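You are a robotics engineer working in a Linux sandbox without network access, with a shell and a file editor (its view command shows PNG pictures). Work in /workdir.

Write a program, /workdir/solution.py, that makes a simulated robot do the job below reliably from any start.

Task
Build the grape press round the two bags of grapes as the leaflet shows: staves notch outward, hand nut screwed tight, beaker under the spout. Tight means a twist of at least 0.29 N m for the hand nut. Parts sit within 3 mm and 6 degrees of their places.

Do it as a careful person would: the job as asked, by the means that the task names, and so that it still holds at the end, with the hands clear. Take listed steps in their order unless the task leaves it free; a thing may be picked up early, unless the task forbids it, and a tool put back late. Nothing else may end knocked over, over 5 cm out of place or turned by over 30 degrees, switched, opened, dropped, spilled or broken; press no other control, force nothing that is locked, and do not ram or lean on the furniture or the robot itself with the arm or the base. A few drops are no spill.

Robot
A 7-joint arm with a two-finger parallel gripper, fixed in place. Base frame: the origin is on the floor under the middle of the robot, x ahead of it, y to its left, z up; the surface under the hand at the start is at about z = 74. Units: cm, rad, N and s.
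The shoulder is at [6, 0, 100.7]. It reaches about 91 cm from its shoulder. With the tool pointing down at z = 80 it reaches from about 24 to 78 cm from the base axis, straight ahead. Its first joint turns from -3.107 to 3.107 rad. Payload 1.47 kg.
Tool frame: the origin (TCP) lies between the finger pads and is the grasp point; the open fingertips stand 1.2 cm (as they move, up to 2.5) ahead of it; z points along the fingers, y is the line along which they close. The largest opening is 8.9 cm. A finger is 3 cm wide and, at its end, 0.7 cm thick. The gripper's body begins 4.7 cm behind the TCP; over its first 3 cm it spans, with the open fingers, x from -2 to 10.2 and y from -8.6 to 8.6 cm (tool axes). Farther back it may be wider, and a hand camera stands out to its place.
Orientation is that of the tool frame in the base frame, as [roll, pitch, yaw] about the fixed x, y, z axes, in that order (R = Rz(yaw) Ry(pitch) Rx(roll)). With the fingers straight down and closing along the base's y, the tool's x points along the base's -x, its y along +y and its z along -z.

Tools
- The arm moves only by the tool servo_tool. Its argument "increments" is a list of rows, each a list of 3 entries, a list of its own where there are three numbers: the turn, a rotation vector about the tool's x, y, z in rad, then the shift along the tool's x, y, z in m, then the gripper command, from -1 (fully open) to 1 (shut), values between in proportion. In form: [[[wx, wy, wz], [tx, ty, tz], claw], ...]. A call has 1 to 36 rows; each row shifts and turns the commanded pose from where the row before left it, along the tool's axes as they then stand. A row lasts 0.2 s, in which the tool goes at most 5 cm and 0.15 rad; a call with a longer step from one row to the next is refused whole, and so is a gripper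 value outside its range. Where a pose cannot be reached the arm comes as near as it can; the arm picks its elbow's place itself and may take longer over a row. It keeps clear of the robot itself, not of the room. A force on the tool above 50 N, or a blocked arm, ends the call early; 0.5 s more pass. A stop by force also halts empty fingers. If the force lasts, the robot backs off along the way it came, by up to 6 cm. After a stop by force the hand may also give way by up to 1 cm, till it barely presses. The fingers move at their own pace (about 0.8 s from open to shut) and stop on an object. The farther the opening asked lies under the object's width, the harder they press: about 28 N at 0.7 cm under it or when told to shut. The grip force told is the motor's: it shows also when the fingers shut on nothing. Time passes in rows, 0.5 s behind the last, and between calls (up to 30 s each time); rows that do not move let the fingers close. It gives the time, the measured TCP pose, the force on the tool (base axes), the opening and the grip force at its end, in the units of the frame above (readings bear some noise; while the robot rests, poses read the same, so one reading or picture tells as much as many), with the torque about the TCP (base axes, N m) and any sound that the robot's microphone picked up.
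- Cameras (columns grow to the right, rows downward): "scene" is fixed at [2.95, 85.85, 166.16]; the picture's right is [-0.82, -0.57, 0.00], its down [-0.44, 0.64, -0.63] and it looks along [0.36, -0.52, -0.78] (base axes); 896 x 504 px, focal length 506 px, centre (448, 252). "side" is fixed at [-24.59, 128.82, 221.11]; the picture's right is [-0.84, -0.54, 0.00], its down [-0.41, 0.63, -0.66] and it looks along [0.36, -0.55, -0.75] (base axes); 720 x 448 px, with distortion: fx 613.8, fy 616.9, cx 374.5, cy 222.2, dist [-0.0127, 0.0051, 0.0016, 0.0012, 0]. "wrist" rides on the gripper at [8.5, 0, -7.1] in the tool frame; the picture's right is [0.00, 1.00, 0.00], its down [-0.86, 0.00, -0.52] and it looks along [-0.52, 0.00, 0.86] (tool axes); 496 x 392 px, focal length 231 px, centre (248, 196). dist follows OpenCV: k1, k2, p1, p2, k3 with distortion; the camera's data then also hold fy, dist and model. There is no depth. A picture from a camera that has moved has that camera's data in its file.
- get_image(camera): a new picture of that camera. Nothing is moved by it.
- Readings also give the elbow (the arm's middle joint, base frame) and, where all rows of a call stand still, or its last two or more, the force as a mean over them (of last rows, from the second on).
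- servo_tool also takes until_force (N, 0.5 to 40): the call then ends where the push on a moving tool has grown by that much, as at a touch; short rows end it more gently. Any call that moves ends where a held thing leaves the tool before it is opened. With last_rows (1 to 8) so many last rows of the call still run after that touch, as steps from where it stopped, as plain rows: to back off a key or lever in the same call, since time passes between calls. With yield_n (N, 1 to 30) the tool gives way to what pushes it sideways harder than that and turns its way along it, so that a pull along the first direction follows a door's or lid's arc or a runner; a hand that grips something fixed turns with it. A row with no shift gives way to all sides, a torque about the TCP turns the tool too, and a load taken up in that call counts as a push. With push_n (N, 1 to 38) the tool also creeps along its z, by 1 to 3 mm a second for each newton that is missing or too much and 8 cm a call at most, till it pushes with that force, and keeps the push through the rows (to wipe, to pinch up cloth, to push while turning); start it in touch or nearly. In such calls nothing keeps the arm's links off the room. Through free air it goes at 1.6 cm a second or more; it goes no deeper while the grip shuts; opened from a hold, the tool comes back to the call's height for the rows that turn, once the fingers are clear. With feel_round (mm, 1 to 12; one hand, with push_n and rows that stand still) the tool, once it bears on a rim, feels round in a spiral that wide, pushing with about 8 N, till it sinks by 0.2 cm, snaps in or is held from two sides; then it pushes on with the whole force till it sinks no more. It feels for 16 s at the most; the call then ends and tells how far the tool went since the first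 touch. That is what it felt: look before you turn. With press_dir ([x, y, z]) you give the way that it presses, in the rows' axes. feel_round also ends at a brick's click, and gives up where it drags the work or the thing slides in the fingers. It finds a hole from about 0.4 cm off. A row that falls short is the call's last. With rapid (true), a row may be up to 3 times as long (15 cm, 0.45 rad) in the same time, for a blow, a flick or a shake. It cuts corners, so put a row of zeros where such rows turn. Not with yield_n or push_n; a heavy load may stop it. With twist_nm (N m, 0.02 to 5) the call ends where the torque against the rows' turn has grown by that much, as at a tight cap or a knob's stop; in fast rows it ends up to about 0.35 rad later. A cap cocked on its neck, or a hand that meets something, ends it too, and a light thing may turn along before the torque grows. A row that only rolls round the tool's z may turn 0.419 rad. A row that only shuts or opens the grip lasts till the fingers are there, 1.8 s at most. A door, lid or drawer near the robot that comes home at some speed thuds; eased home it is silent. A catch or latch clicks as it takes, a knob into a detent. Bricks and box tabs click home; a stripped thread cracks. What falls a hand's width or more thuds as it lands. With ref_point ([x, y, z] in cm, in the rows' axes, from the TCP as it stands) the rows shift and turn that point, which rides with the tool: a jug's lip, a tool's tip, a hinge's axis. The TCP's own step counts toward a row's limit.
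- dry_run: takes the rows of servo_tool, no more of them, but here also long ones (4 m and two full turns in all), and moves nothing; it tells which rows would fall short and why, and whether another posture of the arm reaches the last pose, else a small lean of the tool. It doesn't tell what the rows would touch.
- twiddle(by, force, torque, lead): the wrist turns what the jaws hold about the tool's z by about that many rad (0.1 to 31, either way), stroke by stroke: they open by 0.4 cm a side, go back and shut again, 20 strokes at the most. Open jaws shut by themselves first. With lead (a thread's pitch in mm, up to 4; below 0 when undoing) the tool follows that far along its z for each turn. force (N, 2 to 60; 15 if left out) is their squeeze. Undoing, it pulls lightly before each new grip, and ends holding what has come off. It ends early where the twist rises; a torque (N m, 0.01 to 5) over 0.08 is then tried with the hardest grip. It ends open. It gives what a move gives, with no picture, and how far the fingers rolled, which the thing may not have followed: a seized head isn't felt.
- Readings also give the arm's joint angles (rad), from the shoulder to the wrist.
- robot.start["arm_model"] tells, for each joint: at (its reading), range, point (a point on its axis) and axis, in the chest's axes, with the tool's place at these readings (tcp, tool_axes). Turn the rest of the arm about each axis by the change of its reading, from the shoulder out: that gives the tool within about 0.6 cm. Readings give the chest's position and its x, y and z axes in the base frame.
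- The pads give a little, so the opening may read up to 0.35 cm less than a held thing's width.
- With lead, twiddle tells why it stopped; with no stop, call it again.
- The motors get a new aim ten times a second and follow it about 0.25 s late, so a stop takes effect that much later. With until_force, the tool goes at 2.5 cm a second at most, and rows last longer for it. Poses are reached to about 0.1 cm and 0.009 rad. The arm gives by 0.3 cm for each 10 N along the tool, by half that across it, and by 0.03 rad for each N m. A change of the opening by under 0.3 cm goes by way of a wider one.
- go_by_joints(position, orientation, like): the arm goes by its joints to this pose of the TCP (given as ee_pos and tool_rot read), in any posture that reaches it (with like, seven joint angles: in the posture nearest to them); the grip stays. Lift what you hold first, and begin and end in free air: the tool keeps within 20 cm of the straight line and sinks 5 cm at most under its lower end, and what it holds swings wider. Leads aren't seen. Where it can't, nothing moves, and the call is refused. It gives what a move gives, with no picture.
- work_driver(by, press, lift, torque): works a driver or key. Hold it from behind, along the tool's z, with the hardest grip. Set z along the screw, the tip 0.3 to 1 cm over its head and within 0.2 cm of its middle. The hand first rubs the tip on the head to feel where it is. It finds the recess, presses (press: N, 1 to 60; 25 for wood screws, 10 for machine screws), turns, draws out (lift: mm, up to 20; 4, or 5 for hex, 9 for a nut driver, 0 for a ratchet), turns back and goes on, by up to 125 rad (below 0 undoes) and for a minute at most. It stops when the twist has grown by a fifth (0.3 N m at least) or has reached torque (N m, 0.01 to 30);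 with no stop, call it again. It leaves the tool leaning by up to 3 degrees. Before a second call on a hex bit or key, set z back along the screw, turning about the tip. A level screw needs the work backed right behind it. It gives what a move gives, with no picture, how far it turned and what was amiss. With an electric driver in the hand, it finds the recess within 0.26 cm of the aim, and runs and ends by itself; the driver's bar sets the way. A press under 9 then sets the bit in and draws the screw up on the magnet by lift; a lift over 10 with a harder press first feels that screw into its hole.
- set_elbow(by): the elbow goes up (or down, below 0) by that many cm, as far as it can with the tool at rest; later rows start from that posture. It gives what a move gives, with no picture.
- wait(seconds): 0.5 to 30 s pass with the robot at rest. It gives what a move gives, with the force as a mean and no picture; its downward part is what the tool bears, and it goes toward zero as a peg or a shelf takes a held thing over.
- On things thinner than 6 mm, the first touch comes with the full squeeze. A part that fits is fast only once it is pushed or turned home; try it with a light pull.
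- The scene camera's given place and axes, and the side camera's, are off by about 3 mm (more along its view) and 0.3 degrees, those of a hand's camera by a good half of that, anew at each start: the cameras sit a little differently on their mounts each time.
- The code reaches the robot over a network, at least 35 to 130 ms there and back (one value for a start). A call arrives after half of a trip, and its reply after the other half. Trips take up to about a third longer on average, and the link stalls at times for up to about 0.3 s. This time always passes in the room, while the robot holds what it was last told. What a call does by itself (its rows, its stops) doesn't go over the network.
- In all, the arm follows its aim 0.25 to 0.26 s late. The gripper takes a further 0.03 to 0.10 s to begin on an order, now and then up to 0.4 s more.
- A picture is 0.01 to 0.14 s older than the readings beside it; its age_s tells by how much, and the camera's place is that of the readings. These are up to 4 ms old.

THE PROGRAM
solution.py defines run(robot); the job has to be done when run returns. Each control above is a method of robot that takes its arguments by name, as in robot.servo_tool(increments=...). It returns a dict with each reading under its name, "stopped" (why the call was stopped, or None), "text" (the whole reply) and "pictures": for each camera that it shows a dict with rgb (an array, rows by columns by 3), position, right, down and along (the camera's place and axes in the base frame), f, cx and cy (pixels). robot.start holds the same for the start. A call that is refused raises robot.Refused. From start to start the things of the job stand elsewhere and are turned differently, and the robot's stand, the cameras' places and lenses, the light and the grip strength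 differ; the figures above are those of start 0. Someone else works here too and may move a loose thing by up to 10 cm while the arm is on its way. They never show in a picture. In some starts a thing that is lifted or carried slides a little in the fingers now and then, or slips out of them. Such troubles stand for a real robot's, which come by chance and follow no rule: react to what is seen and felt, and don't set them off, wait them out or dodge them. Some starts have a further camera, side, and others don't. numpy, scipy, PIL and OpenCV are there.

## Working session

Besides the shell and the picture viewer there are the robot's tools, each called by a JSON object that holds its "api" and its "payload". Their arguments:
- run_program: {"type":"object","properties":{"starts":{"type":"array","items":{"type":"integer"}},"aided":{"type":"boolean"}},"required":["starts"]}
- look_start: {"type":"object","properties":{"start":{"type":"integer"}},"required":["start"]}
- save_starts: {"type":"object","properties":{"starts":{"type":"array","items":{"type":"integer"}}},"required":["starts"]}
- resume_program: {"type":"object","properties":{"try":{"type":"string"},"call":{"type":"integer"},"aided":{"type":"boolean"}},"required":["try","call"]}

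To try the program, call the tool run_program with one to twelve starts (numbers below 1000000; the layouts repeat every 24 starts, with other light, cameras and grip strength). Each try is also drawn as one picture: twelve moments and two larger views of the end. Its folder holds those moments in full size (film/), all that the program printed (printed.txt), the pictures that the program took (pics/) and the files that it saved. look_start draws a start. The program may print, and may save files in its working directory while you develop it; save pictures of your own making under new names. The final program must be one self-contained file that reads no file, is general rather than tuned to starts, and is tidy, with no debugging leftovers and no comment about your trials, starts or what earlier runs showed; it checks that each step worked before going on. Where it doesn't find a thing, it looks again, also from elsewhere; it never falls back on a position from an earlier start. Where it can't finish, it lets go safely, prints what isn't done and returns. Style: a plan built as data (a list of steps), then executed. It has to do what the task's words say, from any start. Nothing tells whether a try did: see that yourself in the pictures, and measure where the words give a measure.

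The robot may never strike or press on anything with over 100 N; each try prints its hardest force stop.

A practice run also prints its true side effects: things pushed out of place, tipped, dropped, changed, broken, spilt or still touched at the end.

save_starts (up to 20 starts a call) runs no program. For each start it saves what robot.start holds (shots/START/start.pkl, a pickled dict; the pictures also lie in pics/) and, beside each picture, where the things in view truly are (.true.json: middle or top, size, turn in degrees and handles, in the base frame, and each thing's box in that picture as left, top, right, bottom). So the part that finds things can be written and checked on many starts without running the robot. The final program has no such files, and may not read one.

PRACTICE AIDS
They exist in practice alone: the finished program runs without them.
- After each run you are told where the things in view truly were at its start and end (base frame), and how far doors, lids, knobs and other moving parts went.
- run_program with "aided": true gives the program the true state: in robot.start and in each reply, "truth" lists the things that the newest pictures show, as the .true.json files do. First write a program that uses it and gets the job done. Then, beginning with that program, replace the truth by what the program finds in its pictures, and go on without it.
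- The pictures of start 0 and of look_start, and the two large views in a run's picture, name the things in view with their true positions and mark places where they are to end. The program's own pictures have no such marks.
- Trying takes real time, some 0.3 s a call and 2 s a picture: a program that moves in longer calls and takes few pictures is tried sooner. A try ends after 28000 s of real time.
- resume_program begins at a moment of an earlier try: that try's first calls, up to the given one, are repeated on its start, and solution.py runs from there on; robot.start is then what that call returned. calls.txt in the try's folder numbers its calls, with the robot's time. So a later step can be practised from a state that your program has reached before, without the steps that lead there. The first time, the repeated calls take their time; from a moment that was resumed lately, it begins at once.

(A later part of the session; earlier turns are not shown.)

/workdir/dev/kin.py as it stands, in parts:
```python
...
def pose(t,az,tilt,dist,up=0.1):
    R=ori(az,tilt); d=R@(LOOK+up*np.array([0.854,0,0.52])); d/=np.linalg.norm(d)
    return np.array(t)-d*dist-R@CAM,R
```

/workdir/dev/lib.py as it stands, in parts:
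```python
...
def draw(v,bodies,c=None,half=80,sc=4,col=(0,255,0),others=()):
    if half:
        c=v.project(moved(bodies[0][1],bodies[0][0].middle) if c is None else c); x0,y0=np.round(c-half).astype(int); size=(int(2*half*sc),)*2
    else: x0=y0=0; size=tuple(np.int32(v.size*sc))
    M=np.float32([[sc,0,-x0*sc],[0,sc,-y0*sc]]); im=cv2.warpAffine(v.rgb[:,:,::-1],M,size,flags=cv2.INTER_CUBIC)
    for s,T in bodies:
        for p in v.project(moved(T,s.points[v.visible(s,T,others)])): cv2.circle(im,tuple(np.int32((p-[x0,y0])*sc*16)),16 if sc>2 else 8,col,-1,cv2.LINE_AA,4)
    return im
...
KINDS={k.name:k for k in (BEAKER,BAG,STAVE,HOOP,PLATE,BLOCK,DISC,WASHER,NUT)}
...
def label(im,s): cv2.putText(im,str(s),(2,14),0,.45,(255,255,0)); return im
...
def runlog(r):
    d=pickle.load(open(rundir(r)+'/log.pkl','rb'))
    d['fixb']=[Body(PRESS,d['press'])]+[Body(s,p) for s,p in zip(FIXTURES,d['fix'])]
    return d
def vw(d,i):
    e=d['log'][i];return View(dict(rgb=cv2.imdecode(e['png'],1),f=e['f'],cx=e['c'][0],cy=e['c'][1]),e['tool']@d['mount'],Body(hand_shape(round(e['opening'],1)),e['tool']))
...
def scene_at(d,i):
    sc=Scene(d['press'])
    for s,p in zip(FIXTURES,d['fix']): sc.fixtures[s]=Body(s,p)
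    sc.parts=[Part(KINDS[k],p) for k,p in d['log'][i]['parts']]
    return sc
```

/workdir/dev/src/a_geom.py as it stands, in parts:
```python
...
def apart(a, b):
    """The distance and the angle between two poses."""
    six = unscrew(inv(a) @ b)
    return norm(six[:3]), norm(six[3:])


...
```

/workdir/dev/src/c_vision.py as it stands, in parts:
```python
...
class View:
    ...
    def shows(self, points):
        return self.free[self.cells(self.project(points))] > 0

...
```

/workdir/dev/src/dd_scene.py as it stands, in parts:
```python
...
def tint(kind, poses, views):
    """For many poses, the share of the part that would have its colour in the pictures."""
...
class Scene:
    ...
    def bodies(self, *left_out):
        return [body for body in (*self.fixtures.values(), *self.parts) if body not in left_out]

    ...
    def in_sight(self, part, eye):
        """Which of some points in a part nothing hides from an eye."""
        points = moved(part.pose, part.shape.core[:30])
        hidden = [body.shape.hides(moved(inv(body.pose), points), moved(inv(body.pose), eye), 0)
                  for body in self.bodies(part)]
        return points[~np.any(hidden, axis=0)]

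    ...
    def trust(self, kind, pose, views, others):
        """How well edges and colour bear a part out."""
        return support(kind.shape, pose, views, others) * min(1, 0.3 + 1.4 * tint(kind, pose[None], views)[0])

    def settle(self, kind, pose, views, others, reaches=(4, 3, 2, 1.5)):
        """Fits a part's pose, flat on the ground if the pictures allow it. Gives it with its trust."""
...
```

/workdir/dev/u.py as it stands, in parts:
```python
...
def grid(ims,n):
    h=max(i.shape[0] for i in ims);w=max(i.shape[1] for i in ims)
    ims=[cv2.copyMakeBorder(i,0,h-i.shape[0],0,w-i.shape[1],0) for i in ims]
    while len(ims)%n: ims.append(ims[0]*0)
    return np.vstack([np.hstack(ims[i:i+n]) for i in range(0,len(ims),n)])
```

```bash
cd /workdir; cat > dev/sm.sh <<'E'
# summary of runs: sh dev/sm.sh 018
for d in /workdir/runs/$1*; do echo "### $(basename $d)"; awk '/^== /{t=$0; sub(/^== /,"",t); sub(/, cpu.*/,")",t)} /!! Trouble|STIRRED|Traceback|Error|Not done|is built|^cpu|TEST/{s=$0; sub(/^ +/,"",s); sub(/ +$/,"",s); sub(/!! Trouble /,"",s); if (s==l) n++; else {if(n) print "     x" n+1; n=0; print "  " t ": " substr(s,1,150)}; l=s} /^    found/{if (t!~/^beaker.* \/1 /) print $0}' $d/printed.txt; done
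E
sh dev/sm.sh 018
```

```text
### 018_start26
  bag 1 /1 (call 50): STIRRED hand nut [30.28 -18.49 0.92] u60,-707 y170.5
  stave 1 /1 (call 110): STIRRED stave [-31.64 -13.41 1.11] u-0,-0 y0.9
  stave 1 /1 (call 110): STIRRED bag [-0.10 2.68 7.37] u-7,18 y-0.6
  stave 1 /1 (call 110): there is no free way
     x19
  bag 1 /16 (call 134): Not done: bag 1, stave 1, stave 2, stave 3, stave 4, stave 5, stave 6, stave 7, stave 8, hoop, half plate 1, half plate 2, block 1, block 2, disc, was
  bag 1 /16 (call 134): cpu 70
### 018_start29
  bag 2 /2 (call 133): STIRRED stave [-15.79 -12.55 1.11] u-0,-0 y6.9
  bag 2 /2 (call 133): stopped in row 9: the force on the tool changed by as much as was asked
  bag 2 /3 (call 143): STIRRED bag [-0.11 -2.98 7.54] u16,15 y-177.2
  bag 2 /3 (call 143): the bag does not go in
  stave 1 /1 (call 254): STIRRED bag [-0.07 2.66 7.33] u-31,1 y-0.9
     x2
  stave 1 /2 (call 286): the part slipped out of the fingers
    found stave [-13.98 -5.95 2.68] u-993,-120v y102.7 0.45
  stave 1 /3 (call 299): STIRRED stave [-13.98 -5.95 2.68] u-993,-120v y102.7
  stave 1 /3 (call 299): the stave sits askew in the fingers
  stave 1 /4 (call 328): the robot refused: it found no way there; nothing moved
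     x17
  stave 1 /16 (call 340): Not done: stave 1, stave 2, stave 3, stave 4, stave 5, stave 6, stave 7, stave 8, hoop, half plate 1, half plate 2, block 1, block 2, disc, washer, ha
  stave 1 /16 (call 340): cpu 134
### 018_start33
  hand nut /2 (call 571): The press is built and the hand nut is tight.
  hand nut /2 (call 571): cpu 113
### 018_start42
  beaker under the spout /1 (call 0): STIRRED hand nut [36.83 2.26 1.26] u-75,-12 y64.7
  beaker under the spout /1 (call 0): STIRRED bag [25.69 9.22 1.30] u16,-12 y-0.5
  beaker under the spout /2 (call 46): STIRRED washer [18.15 -17.53 0.82] u-462,-25 y86.3
  stave 1 /1 (call 119): STIRRED bag [-0.10 2.70 7.33] u8,22 y-0.8
  bag 1 /3 (call 142): STIRRED stave [-0.01 -5.34 7.24] u1,2 y0.2
  stave 3 /1 (call 182): STIRRED stave [-36.56 -5.01 1.11] u-0,-0 y-9.0
  stave 3 /1 (call 182): STIRRED bag [-0.20 2.68 7.25] u-11,6 y-0.1
  stave 4 /1 (call 224): STIRRED stave [-37.52 -11.14 1.11] u-0,-0 y-9.0
  washer /1 (call 571): STIRRED beaker [11.39 0.06 1.10] u0,0 y-15.7
  hand nut /2 (call 627): The press is built and the hand nut is tight.
  hand nut /2 (call 627): cpu 156
```

```bash
cd /workdir; sed -n '/^== stave 1 \/1 /,/^== stave 1 \/3 /p' runs/018_start26/printed.txt | cut -c1-210 | head -50; echo; sed -n '/^== bag 2 \/1 /,/^== bag 2 \/4 /p' runs/018_start29/printed.txt | grep -v PIC| cut -c1-190 | head -70
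```

```text
== stave 1 /1 (call 110, cpu 59)
  #111 go_by  t228 T[-19.82 -7.08 17.64] u4,2v y-167.7 F[ 0.2 -0.8  0. ] o4.09  
  #112 PIC 37
  #113 go_by  t232 T[-17.19 -9.15 17.23] u-142,205v y34.7 F[ 0.9 -0.6  0. ] o4.1  
  #114 PIC 38
    examine stave: [-19.33 -7.00 1.10] u0,-0 y1.7 trust 0.63 moved [0.01 0.01] each [0.54 0.61]
    STIRRED stave [-31.64 -13.41 1.11] u-0,-0 y0.9
    STIRRED bag [-0.10 2.68 7.37] u-7,18 y-0.6
    grip stave w 0.6 [-19.83 -6.87 11.32] u259,8v y-178.3 tip [0.14 0.15 7.84] cost 0.55 way [[0.0, 0.0, 4.0]]
  #115 servo3  t234 T[-17.19 -9.16 17.19] u-141,203v y34.8 F[-0.6  0.1  0.6] o2.2  
  #116 go_by  t238 T[-20.98 -6.84 15.67] u259,9v y-178.4 F[ 0.2  0.6 -0.6] o2.2  
  #117 PIC 39
  #118 servo10 u6 t241 T[-19.73 -6.82 11.34] u259,8v y-178.5 F[-0.1  0.3  0.9] o2.2  
  #119 servo3  t242 T[-19.75 -6.82 11.35] u259,6v y-178.5 F[-1.1 -0.3 -1.2] o0.6  
  #120 servo9 u14 t245 L[-19.35 -6.95 4.97] u0,-2 y1.5 F[-0.2 -1.3 -0.6] o0.6  
  #121 PIC 40
    held: change [0.102, -0.006, 0.376, 0.003, 0.513, -0.004] 0.5851110859480398 [-23.66 -7.11 5.71] u490,16 y1.7
    put stave [-0.00 -5.45 7.20] u-0,0 y0.0
  !! Trouble there is no free way
stave 1: there is no free way
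== bag 1 /3 (call 121, cpu 62)
  #122 PIC 41
    held: change [-0.0, -0.001, -0.001, -0.0, -0.001, -0.0] 0.5944354364578934 [-23.66 -7.11 5.70] u490,16 y1.7
    put stave [32.00 4.00 1.10] u0,-0 y45.0
  !! Trouble there is no free way
bag 1: there is no free way
== bag 1 /4 (call 122, cpu 62)
  #123 PIC 42
    held: change [0.0, 0.0, 0.0, 0.0, 0.001, -0.0] 0.5862778860484464 [-23.66 -7.11 5.71] u490,16 y1.7
    put stave [32.00 4.00 1.10] u0,-0 y45.0
  !! Trouble there is no free way
bag 1: there is no free way
== bag 1 /5 (call 123, cpu 63)
  #124 PIC 43
    held: change [-0.002, -0.004, -0.003, -0.001, -0.003, -0.001] 0.5973495156596387 [-23.63 -7.11 5.69] u487,16 y1.8
    put stave [32.00 4.00 1.10] u0,-0 y45.0
  !! Trouble there is no free way
bag 1: there is no free way
== bag 1 /6 (call 124, cpu 63)
  #125 PIC 44
    held: change [-0.002, -0.004, -0.003, -0.001, -0.005, -0.001] 0.5935049246826857 [-23.59 -7.11 5.67] u483,16 y1.9
    put stave [32.00 4.00 1.10] u0,-0 y45.0
  !! Trouble there is no free way
bag 1: there is no free way
== bag 1 /7 (call 125, cpu 63)
  #126 PIC 45
    held: change [-0.003, -0.005, -0.006, -0.002, -0.008, -0.001] 0.587901800729211 [-23.52 -7.11 5.65] u475,15 y2.0
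    put stave [32.00 4.00 1.10] u0,-0 y45.0
  !! Trouble there is no free way
bag 1: there is no free way

== bag 2 /1 (call 109, cpu 72)
  #110 go_by  t219 T[47.46 1.84 14.88] u0,0v y162.2 F[ 0.6 -0.5  0. ] o4.07  
  #112 go_by  t223 T[48.53 1.53 14.86] u-1,2v y-17.8 F[ 0.3 -0.4  0.2] o4.07  
    examine bag: [48.07 1.73 0.01] u-0,0 y109.8 trust 0.81 moved [0.17 0.09] each [0.73 0.75]
    grip bag w 3.8 [47.11 4.40 5.66] u88,-244v y109.7 tip [2.21 0.   3.29] cost 1.97 way [[0.0, 0.0, 4.0]]
  #114 servo3  t229 T[48.54 1.53 14.86] u-1,2v y-17.7 F[-0.1  0.4 -0.2] o5.38  
  #115 go_by  t232 T[46.67 5.51 11.06] u85,-241v y109.8 F[ 1.1 -0.5  1.1] o5.38  
  #116 go_by  t233 T[46.70 5.47 10.00] u84,-241v y109.5 F[-1.2  0.  -0.3] o5.38  
  #118 servo9 u6 t236 T[47.09 4.38 5.63] u82,-243v y109.0 F[-0.7  0.  -0.4] o5.38  
  #119 servo3  t237 T[47.09 4.41 5.66] u82,-243v y109.0 F[-0.7 -1.  -0.4] o3.67  
  #120 servo8 u14 t239 L[48.11 1.73 4.11] u-2,5 y109.1 F[-0.6  0.5 -1. ] o3.67  
    held: change [0.025, -0.005, 0.086, 0.0, -0.0, 0.001] 0.712318073971477 [48.11 1.73 4.02] u-2,5 y109.0
    put bag [0.00 -2.67 7.20] u0,-0 y180.0
  #122 go_by  t242 L[48.08 1.73 23.48] u-6,7 y109.1 F[-0.6 -0.5 -2.4] o3.67  
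  #123 go_by  t244 L[-0.02 -4.19 23.56] u-0,1 y179.9 F[-0.6 -0.4 -2.3] o3.67  
  #124 go_by  t244 L[-0.03 -4.15 13.22] u3,-0 y179.8 F[-0.9  0.1 -1.1] o3.67  
    held: change [0.007, -0.0, 0.018, 0.002, -0.003, -0.002] 0.6650995531681602 [-0.02 -4.16 13.21] u-0,3 y179.9
  #126 servo5 u6 t246 L[0.02 -2.65 11.15] u-0,4 y179.8 F[ 0.   0.3 -1.9] o3.66  
  #127 servo4 u6 t248 L[0.06 -2.73 9.61] u-2,4 y179.8 F[ 0.5 -0.3 -1.4] o3.66  
    held: change [0.002, -0.0, 0.012, 0.001, 0.021, 0.0] 0.543488286526916 [-0.03 -2.73 9.55] u18,5 y179.8
  #129 servo1 u10 t249 L[-0.01 -2.69 9.55] u4,-3 y179.8 F[ 0.1 -0.2 -1.7] o3.66  
  #130 servo22 u8 t253 L[-0.31 -2.73 7.42] u-2,-3 y179.7 F[-0.4  0.7  0.2] o3.66 STOP stopped in row 19: touch 
  #131 servo3  t254 T[-3.18 -2.72 13.17] u275,4v y179.5 F[ 0.3 -0.1 -0.1] o4.02  
  #132 servo8 u14 t257 T[-3.09 -2.77 17.21] u273,4v y179.5 F[-0.3 -0.7  0.4] o4.02  
  #133 servo6 u14 t258 T[-3.17 -4.28 19.22] u273,4v y179.5 F[-0.4  0.   0.5] o4.02  
== bag 2 /2 (call 133, cpu 79)
  #134 go_by  t260 T[2.92 -8.41 22.97] u80,371v y172.4 F[ 0.1 -1.3 -0.7] o4.02  
  #136 go_by  t262 T[2.77 -6.67 23.69] u-378,10v y62.0 F[0.5 1.2 0.3] o4.02  
    examine bag: [-0.11 -2.98 7.54] u16,15 y-177.2 trust 0.74 moved [0.35 0.06] each [0.7  0.65]
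    STIRRED stave [-15.79 -12.55 1.11] u-0,-0 y6.9
    grip bag w 3.8 [-2.86 -3.03 13.24] u243,-2v y-177.0 tip [2.21 0.   3.29] cost 1.97 way [[-1.5, 0.0, 6.0], [-0.0, -0.0, 4.0], [-0.0, -0.0, 2.5]]
  #138 servo3  t272 T[2.78 -6.69 23.69] u-377,11v y62.1 F[-0.3  0.3 -0.2] o5.36  
  #139 go_by  t273 T[2.78 -6.75 26.95] u-377,11v y62.1 F[-0.2 -0.2  0.4] o5.36  
  #140 go_by  t276 T[-3.97 -3.07 26.02] u244,-5v y-177.1 F[ 0.2  0.2 -0.3] o5.36  
  #141 go_by  t277 T[-3.97 -3.03 17.62] u244,-5v y-177.1 F[-0.3 -0.3  0.2] o5.36  
  #143 servo9 u6 t280 T[-3.17 -3.04 14.08] u241,0v y-177.4 F[0.2 0.  0.1] o5.36 STOP stopped in row 9: touch 
  !! Trouble stopped in row 9: the force on the tool changed by as much as was asked
bag 2: stopped in row 9: the force on the tool changed by as much as was asked
== bag 2 /3 (call 143, cpu 88)
  #144 servo8 u14 t282 T[-3.96 -3.01 17.55] u241,1v y-177.3 F[ 0.  -0.5 -0.1] o5.36  
  #145 go_by  t284 T[-16.19 -12.89 17.60] u-0,0v y-146.7 F[-0.7 -0.3  0.7] o5.36  
  #147 go_by  t289 T[-13.05 -13.72 17.29] u-205,138v y56.0 F[-0.1 -0.1 -1.1] o5.36  
    examine stave: [-15.88 -12.59 1.11] u-0,0 y6.1 trust 0.60 moved [0.1  0.01] each [0.53 0.55]
    STIRRED bag [-0.11 -2.98 7.54] u16,15 y-177.2
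  #149 go_by  t292 T[0.16 -9.29 20.57] u-66,549v y155.0 F[-0.7  0.   0. ] o5.36  
  #151 go_by  t294 T[3.05 -6.89 23.77] u-385,15v y62.3 F[-0.2 -0.5 -0.6] o5.36  
    examine bag: [-0.05 -2.85 7.50] u-16,-9 y-178.4 trust 0.78 moved [0.15 0.05] each [0.76 0.68]
    grip bag w 3.8 [-2.98 -2.98 13.11] u274,16v y1.4 tip [2.21 0.   3.29] cost 1.97 way [[-1.5, 0.0, 6.0], [-0.0, -0.0, 4.0], [-0.0, -0.0, 2.5]]
  #153 servo3  t303 T[3.05 -6.89 23.75] u-383,14v y62.1 F[0.3 0.2 0.1] o4.75  
  #154 go_by  t306 T[-4.22 -2.98 17.42] u275,17v y1.4 F[-0.4  0.1  0.3] o4.75  
  #156 servo10 u6 t309 T[-3.01 -2.92 13.13] u276,18v y1.5 F[-1.1 -0.3  0.5] o4.7  
  #157 servo3  t310 T[-2.98 -2.81 13.15] u275,21v y1.5 F[2.8 1.1 0.7] o3.63  
  #158 servo5 u14 t312 L[-0.16 -2.81 9.78] u-19,-11 y-178.4 F[ 0.1 -0.2 -1.8] o3.63  
  #159 servo4 u14 t313 L[-0.13 -2.89 11.49] u-19,-11 y-178.4 F[ 0.4  0.7 -1. ] o3.63  
  #160 servo5 u14 t315 L[-0.09 -4.32 13.50] u-19,-11 y-178.4 F[ 1.   0.1 -1.2] o3.63  
    held: change [-0.201, 0.01, 0.718, -0.006, 0.152, 0.016] 0.4530705905974061 [0.53 -4.37 13.18] u-171,-12 y-179.5
    put bag [0.00 -2.67 7.20] u0,-0 y180.0
  #162 go_by  t316 L[-0.02 -4.23 13.17] u-3,-4 y179.8 F[ 0.4 -0.5  0.6] o3.63  
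    held: change [-0.001, 0.003, 0.021, -0.001, 0.012, 0.002] 0.5393925732103475 [0.04 -4.24 13.18] u-14,-4 y179.7
  #164 servo5 u6 t318 L[0.05 -2.75 11.16] u-5,2 y179.6 F[-0.2 -0.5 -0.5] o3.63  
  #165 servo3 u6 t319 L[0.15 -2.70 9.61] u-5,0 y179.8 F[-0.1 -0.3 -0.6] o3.63  
    held: change [0.001, 0.003, -0.015, -0.001, 0.005, 0.001] 0.5446691732049564 [0.17 -2.71 9.64] u-11,1 y179.7
  #167 servo1 u10 t320 L[0.05 -2.60 9.63] u1,-2 y-179.9 F[-0.8 -0.3  1.1] o3.63  
  #168 servo22 u8 t322 L[0.07 -2.62 9.63] u-2,-4 y179.9 F[-2.3 -1.   0.3] o3.63 STOP stopped in row 5: touch 
  #169 servo1 u15 t323 L[0.07 -2.61 9.63] u-2,-4 y179.9 F[-1.   0.2 -0.1] o3.63  
    held: change [-0.0, 0.003, -0.003, 0.001, 0.0, -0.001] 0.5695677141321279 [0.07 -2.61 9.63] u-3,-5 y179.9
  #171 servo1 u10 t324 L[0.06 -2.61 9.63] u-3,-5 y179.9 F[-1.5 -0.5  0.3] o3.63  
  #172 servo22 u8 t325 L[0.06 -2.57 9.63] u-4,-8 y179.8 F[-1.8 -1.5  0.1] o3.63 STOP stopped in row 5: touch 
  #173 servo1 u15 t326 L[-0.05 -2.62 9.63] u3,-2 y-180.0 F[-0.1 -0.9  0.7] o3.63  
    held: change [0.0, 0.001, -0.007, 0.001, 0.001, 0.0] 0.5743932083231293 [-0.05 -2.62 9.64] u3,-2 y-180.0
```

```bash
cd /workdir; sed -n '/^== bag 2 \/3 /,/^== stave 1 \/1 /p' runs/018_start29/printed.txt | grep -E 'servo2[0-9]|==|examine|put|grip|Trouble' | cut -c1-150 | tail -n +8; sed -n '/^== stave 1 \/1 /,/^== stave 1 \/5 /p' runs/018_start29/printed.txt | grep -v servo3 | cut -c1-170 | awk '/PIC/{printf "%s ",$3; next}{print}'
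```

```text
  #176 servo22 u8 t328 L[-0.09 -2.61 9.63] u4,-5 y180.0 F[-1.8 -1.   0.6] o3.63 STOP stopped in row 4: touch 
  #180 servo22 u8 t332 L[0.11 -2.58 9.63] u-5,-10 y-179.8 F[-0.7  0.3  0.8] o3.63 STOP stopped in row 6: touch 
  #184 servo22 u8 t335 L[-0.03 -2.61 9.60] u3,-7 y-180.0 F[-0.8  0.9  1.2] o3.63 STOP stopped in row 4: touch 
  #188 servo22 u8 t338 L[-0.06 -2.56 9.63] u-0,-5 y-179.9 F[-0.6  0.1  0. ] o3.63 STOP stopped in row 2: touch 
  #192 servo22 u8 t341 L[-0.18 -2.64 9.62] u2,-5 y179.9 F[ 1.6 -0.8 -0.5] o3.63 STOP stopped in row 4: touch 
  #196 servo22 u8 t344 L[0.23 -2.67 9.64] u-0,-7 y180.0 F[-1.2 -0.6  0.8] o3.63 STOP stopped in row 3: touch 
  #200 servo22 u8 t347 L[-0.09 -2.75 9.62] u-5,-9 y-179.9 F[ 0.6 -0.5  0.6] o3.63 STOP stopped in row 6: touch 
  #204 servo22 u8 t350 L[0.19 -2.54 9.63] u-2,-4 y179.8 F[-1.6  0.5 -0.3] o3.63 STOP stopped in row 4: touch 
  #208 servo22 u8 t353 L[-0.32 -2.66 9.57] u-4,-7 y179.6 F[-1.3 -1.9  0.5] o3.63 STOP stopped in row 4: touch 
  #212 servo22 u8 t357 L[0.21 -2.64 9.60] u2,-7 y179.9 F[-2.7  0.7  0.9] o3.63 STOP stopped in row 6: touch 
  !! Trouble the bag does not go in
== bag 2 /4 (call 213, cpu 101)
    put bag [26.00 -10.00 1.11] u-0,0 y90.0
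  #224 servo25 u8 t378 L[26.00 -9.69 1.46] u1,0 y90.0 F[-0.3  0.7 -1.4] o3.63 STOP stopped in row 22: touch 
    examine bag: [26.04 -9.62 1.11] u-0,0 y91.9 trust 0.80 moved [0.37 0.03] each [0.73 0.72]
    grip bag w 3.8 [26.13 -12.46 6.76] u-9,259v y91.9 tip [-2.21  0.    3.29] cost 2.00 way [[0.0, 0.0, 4.0]]
    put bag [0.00 -2.67 7.20] u0,-0 y180.0
  #247 servo22 u8 t419 L[0.01 -2.70 7.30] u3,-2 y-180.0 F[ 0.9 -0.2  0.8] o3.67 STOP stopped in row 21: touch 
== bag 2 /5 (call 250, cpu 108)
    examine bag: [0.06 -2.74 7.20] u12,-9 y179.4 trust 0.92 moved [0.11 0.02] each [0.86 0.8 ]
== stave 1 /1 (call 254, cpu 108)
== stave 1 /1 (call 254, cpu 108)
  #255 go_by  t432 T[-17.05 -6.73 17.59] u-1,-2v y-150.9 F[ 0.2  0.3 -0.1] o4.08  
72   #257 go_by  t436 T[-13.90 -7.78 17.21] u-193,154v y51.7 F[0.2 0.3 0. ] o4.08  
73     examine stave: [-16.56 -6.43 1.10] u-0,0 y6.2 trust 0.64 moved [0.05 0.01] each [0.55 0.63]
    STIRRED bag [-0.07 2.66 7.33] u-31,1 y-0.9
    grip stave w 0.6 [-16.09 -6.23 11.32] u-257,-28v y-173.8 tip [-0.14  0.15  7.84] cost 0.54 way [[0.0, 0.0, 4.0]]
  #260 go_by  t442 T[-14.91 -6.15 15.66] u-257,-28v y-173.9 F[ 0.3 -0.7  0. ] o2.22  
74   #262 servo10 u6 t445 T[-16.13 -6.25 11.32] u-257,-33v y-173.1 F[ 0.   0.5 -0.5] o2.22  
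  #264 servo9 u14 t449 L[-16.64 -6.40 5.14] u-0,-0 y6.9 F[ 0.  -0.6 -0.5] o0.58  
75     held: change [0.001, -0.007, 0.001, 0.003, 0.013, -0.002] 0.5273258075373985 [-16.75 -6.44 5.15] u13,3 y7.1
    put stave [0.00 -5.45 7.20] u0,-0 y-0.0
  #266 go_by  t450 L[-16.71 -6.47 12.59] u12,5 y7.1 F[-0.2  0.1 -0.5] o0.58  
  #267 go_by  t452 L[-0.00 -5.43 14.20] u-2,-3 y-0.1 F[ 0.2 -0.3  0.6] o0.58  
76     held: change [-0.078, 0.002, 0.277, 0.004, -0.005, 0.001] 0.6825453436710415 [0.05 -5.46 13.91] u-7,1 y-0.1
  #269 go_by  t454 L[0.07 -5.44 14.18] u-7,1 y-0.1 F[ 0.4  0.  -0.3] o0.58  
77     held: change [0.008, -0.003, 0.057, -0.001, -0.006, -0.001] 0.7528899412598693 [0.10 -5.43 14.13] u-13,-0 y-0.1
  #271 servo9 u6 t457 L[0.02 -5.47 9.65] u-4,2 y-0.0 F[-0.1  0.4  0.5] o0.58  
78     held: change [0.002, 0.002, -0.009, -0.006, -0.002, -0.002] 0.6163931287530875 [0.04 -5.41 9.66] u-6,-5 y0.0
  #273 servo1 u10 t458 L[-0.04 -5.44 9.56] u3,-1 y0.0 F[ 0.5  0.5 -0.9] o0.58  
  #274 servo22 u12 t462 L[-0.11 -5.27 7.81] u5,-5 y-0.2 F[-0.4  0.1  0.9] o0.58 STOP stopped in row 20: touch 
  #276 servo8 u14 t466 T[0.48 -5.26 22.36] u-260,-3v y179.5 F[ 0.1 -0.3  0. ] o0.79  
  #277 servo7 u14 t468 T[0.57 -5.31 25.20] u-260,-3v y179.5 F[-0.6  0.   0.4] o0.79  
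== bag 1 /4 (call 277, cpu 111)
  #278 go_by  t469 T[0.13 -5.20 26.66] u222,189v y-140.8 F[ 0.4 -0.4  0.2] o0.79  
79   #280 go_by  t473 T[2.22 -7.17 23.95] u-156,194v y39.3 F[-0.6 -0.5 -0.5] o0.79  
80     examine stave: [-0.17 -5.58 7.92] u36,37 y-180.0 trust 0.48 moved [0.34 3.14] each [0.62 0.25]
    STIRRED bag [-0.07 2.66 7.33] u-31,1 y-0.9
  #282 go_by  t478 T[-2.39 4.93 23.27] u140,-201v y-167.6 F[-0.1  0.4  0.2] o0.79  
  #283 go_by  t479 T[-2.41 4.92 21.67] u140,-201v y-167.6 F[-1.7 -0.6  0. ] o0.79  
81   #285 go_by  t483 T[-1.22 5.25 21.80] u142,-206v y12.6 F[-0.5  0.2  0. ] o0.79  
82     examine bag: [-0.01 2.76 7.29] u14,7 y1.1 trust 0.91 moved [0.12 0.06] each [0.82 0.82]
== stave 1 /2 (call 286, cpu 113)
  #287 go_by  t486 T[-0.06 3.60 26.19] u144,-205v y12.6 F[ 0.3 -0.4 -0.7] o0.79  
  #288 go_by  t491 T[-0.43 -5.82 26.01] u4,-2v y-140.6 F[-0.9 -0.1  0.2] o0.79  
  #289 go_by  t492 T[-0.43 -5.78 24.46] u4,-2v y-140.6 F[ 0.5  0.1 -0.3] o0.79  
83   #291 go_by  t496 T[2.34 -7.27 24.09] u-155,189v y39.3 F[-0.6 -0.3  0.2] o0.79  
84     examine stave: [-0.00 -5.42 7.94] u8,6 y-0.7 trust 0.46 moved [0.24 3.13] each [0.52 0.33]
    grip stave w 0.6 [-0.41 -5.20 18.16] u251,-9v y179.4 tip [0.14 0.15 7.84] cost 0.55 way [[-0.0, -0.0, 7.0], [-0.0, -0.0, 2.5]]
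  #294 go_by  t502 T[-1.53 -5.20 22.53] u252,-11v y179.5 F[-0.1  0.3  0.1] o2.2  
85   #296 servo9 u6 t504 T[-0.47 -5.08 18.08] u246,-14v y179.9 F[-0.3 -0.5  0. ] o2.2  
  #298 servo5 u14 t507 L[-0.12 -5.48 10.50] u14,12 y-0.1 F[ 0.3  0.3 -0.8] o0.0  
  !! Trouble the part slipped out of the fingers
stave 1: the part slipped out of the fingers
== stave 1 /3 (call 299, cpu 114)
  #300 servo1 u14 t509 T[-0.49 -5.20 20.58] u246,-12v y-179.9 F[-0.3 -0.3  0.4] o0.79  
  #301 servo9 u14 t512 T[-0.60 -5.36 25.08] u246,-12v y-179.9 F[-0.2  0.3  0.1] o0.79  
  #302 go_by  t513 T[-4.38 -6.39 22.12] u1,2v y-163.0 F[-0.2 -0.9 -0.6] o0.79  
86   #304 go_by  t516 T[2.14 -6.65 24.33] u-156,195v y-73.7 F[ 0.6 -0.2 -0.7] o0.79  
87   #306 go_by  t520 T[5.23 -3.80 23.78] u-225,-187v y108.0 F[0.  0.2 0.9] o0.79  
88     found stave [-13.98 -5.95 2.68] u-993,-120v y102.7 0.45
  #308 go_by  t527 T[-16.37 -12.92 18.95] u-0,4v y-146.5 F[-0.6 -0.1  0.3] o0.79  
  #309 go_by  t528 T[-16.38 -12.92 17.66] u-2,3v y-146.7 F[-0.3 -0.5  0.9] o0.79  
89   #311 go_by  t532 T[-13.09 -13.73 17.23] u-207,139v y56.1 F[-0.2  0.7 -0.5] o0.79  
90     examine stave: [-15.85 -12.58 1.11] u-0,0 y6.2 trust 0.65 moved [0.03 0.  ] each [0.59 0.59]
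    STIRRED stave [-13.98 -5.95 2.68] u-993,-120v y102.7
    grip stave w 0.6 [-15.38 -12.37 11.32] u-257,-28v y-173.8 tip [-0.14  0.15  7.84] cost 0.54 way [[0.0, 0.0, 4.0]]
  #314 go_by  t537 T[-14.22 -12.25 15.60] u-256,-25v y-173.6 F[ 0.3 -0.2 -1.6] o2.23  
91   #316 servo9 u6 t540 T[-15.33 -12.33 11.28] u-255,-29v y-173.2 F[-0.6 -0.4  0.8] o2.23  
  #318 servo9 u14 t544 L[-16.05 -12.64 5.25] u0,-1 y6.7 F[ 0.8 -1.  -0.3] o0.62  
92     held: change [-0.003, 0.014, 0.013, -0.002, -0.001, 0.0] 0.7107405802262611 [-16.04 -12.61 5.24] u-1,-3 y6.7
    put stave [0.00 -5.45 7.20] u0,-0 y-0.0
  #320 go_by  t545 L[-15.96 -12.65 8.49] u-1,-3 y6.7 F[-0.3  0.   0.5] o0.62  
  #321 go_by  t546 L[-0.44 -5.66 14.23] u17,0 y0.6 F[-1.   4.8 -1.4] o0.62  
93     held: change [-0.052, -0.008, 0.159, 0.007, 0.322, -0.001] 0.7069977061017486 [-3.18 -5.76 14.61] u332,11 y0.6
  #323 go_by  t547 L[-0.28 -5.53 14.20] u10,0 y0.2 F[-0.9  4.   0.4] o0.62  
94     held: change [-0.005, -0.004, -0.194, -0.0, 0.312, -0.001] 0.7484310686884036 [-3.01 -5.54 14.87] u316,1 y0.3
  #325 go_by  t549 L[-0.26 -5.44 14.49] u8,-1 y0.0 F[-1.2  4.9  4.1] o0.62  
95     held: change [0.073, 0.009, 0.168, -0.006, 0.325, 0.007] 0.7900958470281805 [-3.04 -5.36 14.83] u327,-9 y-0.0
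  #327 go_by  t550 L[-0.15 -5.39 14.30] u7,-3 y-0.1 F[0.  2.8 1.9] o0.62  
96     held: change [0.584, 0.002, 0.776, -0.003, 0.552, 0.003] 0.5496178625712196 [-4.74 -5.35 14.73] u530,-7 y-0.1
  !! Trouble the stave sits askew in the fingers
stave 1: the stave sits askew in the fingers
== stave 1 /4 (call 328, cpu 122)
97     held: change [0.05, -0.002, 0.059, -0.001, -0.021, -0.001] 0.5493726120042355 [-4.56 -5.36 14.55] u512,-6 y-0.0
    put stave [-15.79 -12.55 1.11] u-0,-0 y-173.1
  !! Trouble the robot refused: it found no way there; nothing moved
stave 1: the robot refused: it found no way there; nothing moved
== stave 1 /5 (call 329, cpu 122)
```

```bash
cd /workdir/dev; python - <<'E'
from lib import *
ims=[]
d=runlog('018_start26')
for i in (39,40):
    e=d['log'][i];ims.append(label(draw(vw(d,i),[(KINDS[k].shape,p) for k,p in e['fits'][-1:]],half=0,sc=1.3),i))
d=runlog('018_start29')
for i in (86,93):
    e=d['log'][i];ims.append(label(draw(vw(d,i),[(KINDS[k].shape,p) for k,p in e['fits'][-1:]],half=0,sc=1.3),i))
cv2.imwrite('../v/a.png',grid(ims,2))
E
```

```text
(no output)
```

View /workdir/v/a.png

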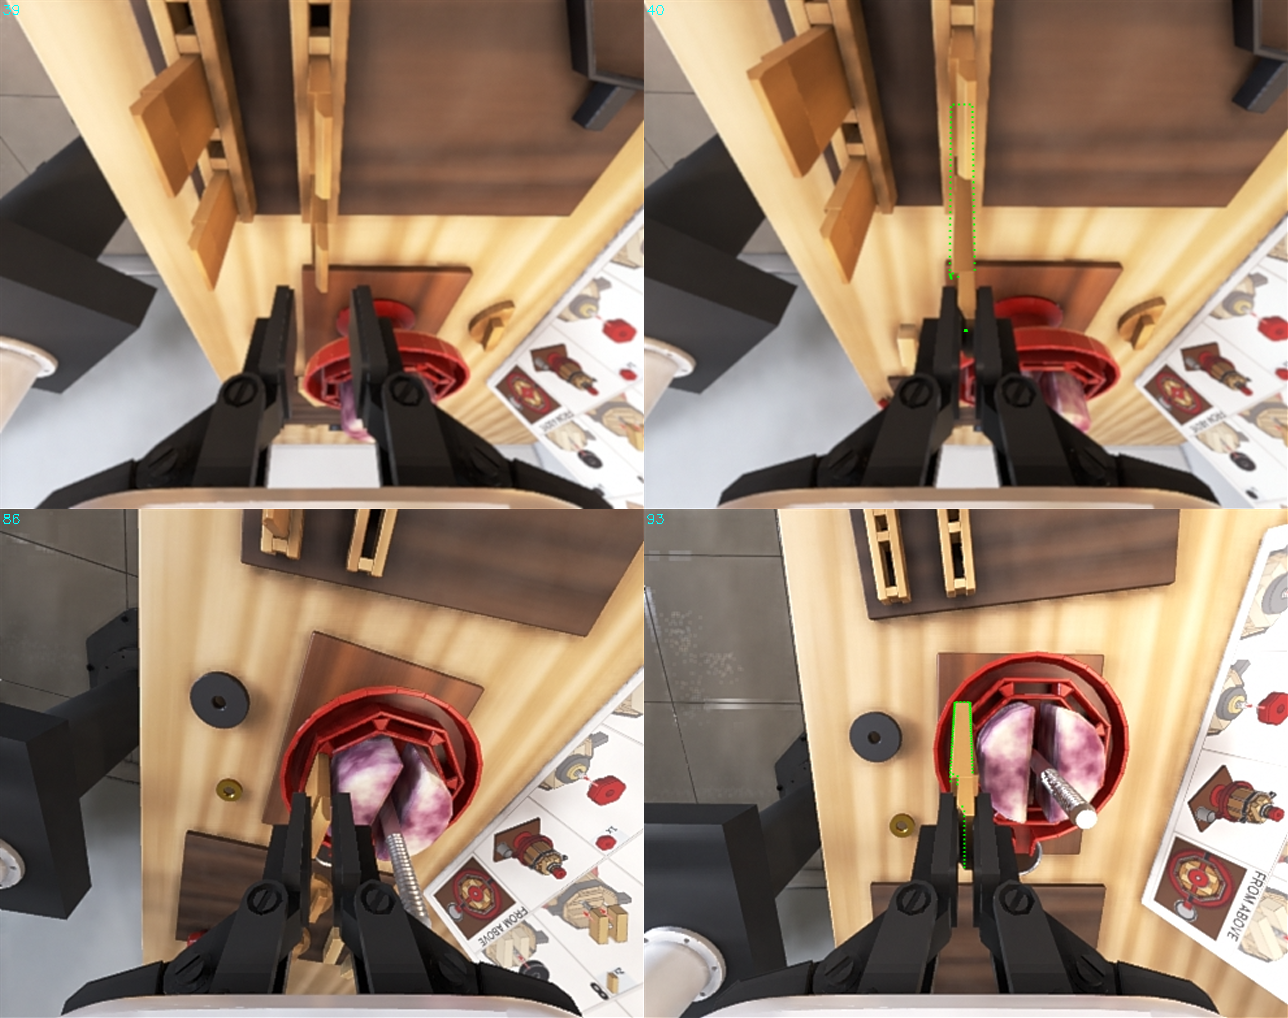

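```bash
cd /workdir; for r in 33 42; do grep -E 'servo2[0-9] u(8|12)|examine|twidd' runs/018_start$r/printed.txt | grep -E -A1 'servo|twidd' | grep -v '^--' | sed -E 's/^ +//; s/ t[0-9]+ / /; s/STOP stopped in row/r/; s/: touch//; s/ F\[[^]]*\]//; s/ each.*//; s/examine/=>/' | awk '/^=>/{print " " $0; next}{printf "\n%s", $0}' | grep -v '^$' | cut -c1-190; done
cd dev; cat > t13.py <<'E'
from lib import *
for r in sys.argv[1:]:
    d=runlog(r);L=d['log'];out=[]
    for i in range(12,len(L)):
        if L[i]['fits'] and L[i-1]['fits'] and not L[i]['load'] and L[i]['fits'][-1][1] is L[i-1]['fits'][-1][1]:
            V=[vw(d,i-1),vw(d,i)];sc=scene_at(d,i);k,P=L[i]['fits'][-1]
            tp=min([p for p in sc.parts if p.kind.name==k],key=lambda p:norm(p.pose[:3,3]-P[:3,3]));tp.pose=P
            for p in sc.parts:
                if p is tp: continue
                o=sc.bodies(p);W=[v for v in V if norm(v.eye-p.middle)<40 and v.shows(sc.in_sight(p,v.eye)).sum()>20]
                if W:
                    t=sc.trust(p.kind,p.pose,W,o);q,b=sc.settle(p.kind,p.pose,W,o);out.append((t,b,p.kind.name,len(W),min(norm(v.eye-p.middle) for v in W),np.dot(apart(q,p.pose),[1,2]),tint(p.kind,p.pose[None],W)[0],i))
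    print(r,len(out));[print('  %.2f %.2f %s n%d d%.0f mv%.2f tint%.2f #%d'%x) for x in sorted(out)[:12]]
E
export OMP_NUM_THREADS=1 OPENBLAS_NUM_THREADS=1; python t13.py 018_start42 > /tmp/a & python t13.py 018_start26; wait; cat /tmp/a
```

```text
#47 servo25 u8 L[32.07 -5.94 1.15] u0,4 y135.3 o8.2 r 23  => bag: [32.45 -5.84 1.11] u-0,0 y136.7 trust 0.90 moved [0.4  0.02]
#102 servo22 u8 L[0.04 2.71 7.19] u2,-6 y0.0 o3.66 r 21  => bag: [0.03 2.68 7.22] u2,9 y0.9 trust 0.89 moved [0.04 0.02]
#132 servo22 u8 L[-0.04 -2.65 7.32] u-7,-4 y179.8 o3.66 r 20  => bag: [-0.01 -2.75 7.23] u-1,8 y-178.6 trust 0.93 moved [0.14 0.03]
#159 servo22 u12 L[0.05 -5.37 7.19] u-9,-3 y-0.0 o0.57 r 22  => stave: [0.11 -5.36 7.31] u-13,-12 y-0.4 trust 0.77 moved [0.13 0.01]
#185 servo22 u12 L[3.82 -3.78 7.20] u4,2 y45.1 o0.61 r 22  => stave: [3.91 -3.79 7.24] u-11,-6 y45.2 trust 0.82 moved [0.1  0.02]
#213 servo22 u12 L[5.39 0.02 7.25] u1,7 y90.1 o0.58 r 22  => stave: [5.39 0.07 7.17] u8,-3 y90.1 trust 0.89 moved [0.09 0.01]
#241 servo22 u12 L[3.89 3.91 7.21] u-3,5 y135.2 o0.62 r 22  => stave: [3.82 3.91 7.24] u-3,1 y134.8 trust 0.74 moved [0.08 0.01]
#267 servo22 u12 L[-0.01 5.48 7.24] u0,-0 y179.9 o0.59 r 22  => stave: [0.12 5.47 7.21] u-14,-1 y180.0 trust 0.72 moved [0.14 0.01]
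#292 servo22 u12 L[-3.95 3.91 7.16] u1,1 y-134.9 o0.6 r 22  => stave: [-3.89 3.83 7.29] u11,6 y-134.8 trust 0.77 moved [0.16 0.01]
#317 servo22 u12 L[-5.56 0.08 7.29] u1,-2 y-90.0 o0.59 r 22  => stave: [-5.32 0.08 7.20] u-9,-4 y-90.0 trust 0.83 moved [0.25 0.01]
#342 servo22 u12 L[-3.83 -3.82 7.27] u-3,1 y-44.8 o0.61 r 22  => stave: [-3.82 -3.87 7.25] u-5,4 y-45.1 trust 0.88 moved [0.05 0.01]
#369 servo22 u8 L[-0.00 0.05 14.46] u3,-2 y-0.1 o1.19 r 22  => hoop: [0.01 0.07 14.36] u-5,13 y-0.6 trust 0.78 moved [0.09 0.02]
#540 servo22 u8 L[-0.02 0.04 18.98] u-2,-3 y120.1 o2.98 r 20  => washer: [0.01 0.09 19.02] u-16,18 y119.6 trust 0.98 moved [0.07 0.03]
#566 servo23 u8 L[0.02 -0.02 20.52] u1,3 y60.1 o5.29 r 12 
#567 twidd b20 l1.75 t0.42 L[0.08 0.00 20.10] u-16,-7 y-60.2 o6.59  {'fingers rolled': 17.802, 'strokes': 7}
#568 twidd b20 l1.75 t0.42 L[0.00 0.00 19.73] u-10,3 y-60.2 o6.69  {'fingers rolled': 15.708, 'strokes': 6}
#569 twidd b20 l1.75 t0.42 L[0.02 0.06 19.68] u2,-3 y69.2 o6.64 STOP the twist at the wrist rose to the torque asked for {'fingers rolled': 4.52, 'strokes': 4} => hand nut: [0.03 -0.00 19.50
#84 servo22 u8 L[-0.09 2.71 7.20] u-5,-3 y-0.1 o3.68 r 20  => bag: [-0.10 2.70 7.33] u8,22 y-0.8 trust 0.81 moved [0.14 0.03]
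#112 servo22 u8 L[-0.05 -2.67 7.14] u-3,3 y179.9 o3.68 r 22  => bag: [-0.04 -2.74 7.34] u-15,-3 y179.9 trust 0.88 moved [0.21 0.01]
#139 servo22 u12 L[-0.01 -5.34 7.24] u1,2 y0.2 o0.61 r 22  => bag: [-0.20 2.68 7.25] u-11,6 y-0.1 trust 0.70 moved [0.13 0.03]
#175 servo22 u12 L[3.86 -3.85 7.24] u-1,1 y45.2 o0.59 r 22  => stave: [3.93 -3.83 7.19] u-11,-7 y45.2 trust 0.66 moved [0.09 0.01]
#203 servo22 u12 L[5.48 0.06 7.29] u1,1 y89.9 o0.6 r 22  => stave: [-36.43 -5.01 1.06] u-28,8 y-9.5 trust 0.64 moved [0.13 0.03]
#245 servo22 u12 L[3.92 3.88 7.20] u-2,-1 y134.8 o0.6 r 22  => stave: [-37.64 -11.07 1.11] u0,0 y-9.3 trust 0.57 moved [0.14 0.01]
#275 servo22 u12 L[-0.03 5.57 7.17] u-3,-4 y179.8 o0.6   => stave: [0.33 5.47 7.39] u-28,3 y179.3 trust 0.67 moved [0.44 0.03]
#296 servo22 u12 L[0.07 5.53 7.25] u-1,1 y179.8 o0.62 r 22  => stave: [0.39 5.47 7.46] u-28,2 y179.3 trust 0.65 moved [0.39 0.03]
#319 servo22 u12 L[0.10 5.57 6.75] u1,-3 y179.9 o0.59   => stave: [0.27 5.47 7.30] u-25,0 y179.4 trust 0.68 moved [0.58 0.03]
#344 servo22 u12 L[-3.98 3.95 7.18] u4,-4 y-135.0 o0.58   => stave: [-4.07 3.81 7.16] u32,7 y-136.0 trust 0.65 moved [0.17 0.03]
#369 servo22 u12 L[-5.51 0.09 7.11] u1,0 y-90.0 o0.58   => stave: [-5.41 0.02 7.22] u1,9 y-90.3 trust 0.69 moved [0.16 0.01]
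#394 servo22 u12 L[-3.87 -3.81 7.18] u3,3 y-45.2 o0.62 r 22  => stave: [-3.71 -3.85 7.26] u-16,5 y-45.0 trust 0.76 moved [0.19 0.02]
#421 servo22 u8 L[-0.02 0.06 14.59] u1,-3 y180.0 o1.17 r 21  => hoop: [-0.01 0.02 14.30] u-5,1 y179.6 trust 0.65 moved [0.29 0.01]
#590 servo22 u8 L[-0.00 0.04 18.97] u1,4 y90.1 o2.8 r 21  => beaker: [11.41 0.06 1.10] u0,0 y-16.5 trust 0.72 moved [0.02 0.02]
#622 servo23 u8 L[0.01 0.02 20.63] u-1,3 y119.9 o5.28 r 12 
#623 twidd b20 l1.75 t0.42 L[0.07 -0.08 20.30] u-1,8 y-50.6 o6.59  {'fingers rolled': 18.675, 'strokes': 7}
#624 twidd b20 l1.75 t0.42 L[0.12 -0.11 20.09] u-5,-2 y-50.8 o6.59  {'fingers rolled': 15.708, 'strokes': 6}
#625 twidd b20 l1.75 t0.42 L[-0.09 0.12 20.05] u-12,8 y130.6 o6.64 STOP the twist at the wrist rose to the torque asked for {'fingers rolled': 3.63, 'strokes': 4} => hand nut: [0.03 -0.16 19
018_start26 29
  0.00 0.00 bag n1 d34 mv0.00 tint0.64 #38
  0.33 0.48 bag n1 d32 mv0.29 tint0.62 #38
  0.37 0.57 stave n1 d30 mv0.58 tint0.92 #38
  0.40 0.66 hand nut n1 d37 mv0.78 tint0.62 #20
  0.40 0.48 stave n1 d37 mv0.30 tint0.92 #36
  0.45 0.67 bag n2 d22 mv0.42 tint0.84 #36
  0.47 0.47 stave n1 d39 mv0.19 tint0.92 #28
  0.51 0.53 stave n1 d19 mv0.08 tint0.92 #38
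  0.51 0.51 stave n1 d21 mv0.02 tint0.92 #38
  0.51 0.62 hand nut n2 d26 mv0.34 tint0.92 #30
  0.51 0.57 block n1 d39 mv0.72 tint0.92 #36
  0.53 0.53 stave n2 d20 mv0.06 tint0.96 #38
018_start42 191
  0.01 0.03 bag n1 d38 mv0.09 tint0.08 #61
  0.23 0.37 bag n1 d33 mv0.33 tint0.31 #42
  0.23 0.37 beaker n1 d29 mv0.73 tint0.15 #177
  0.24 0.66 stave n1 d19 mv0.66 tint0.38 #49
  0.25 0.43 bag n2 d22 mv0.38 tint0.27 #12
  0.28 0.33 beaker n1 d40 mv0.84 tint0.23 #161
  0.28 0.36 stave n1 d38 mv0.25 tint0.31 #40
  0.30 0.67 washer n1 d38 mv0.52 tint0.69 #18
  0.30 0.45 beaker n2 d21 mv0.31 tint0.22 #169
  0.33 0.39 beaker n1 d29 mv0.60 tint0.23 #22
  0.34 0.32 beaker n1 d36 mv0.34 tint0.23 #153
  0.35 0.41 stave n1 d39 mv0.13 tint0.31 #32
```

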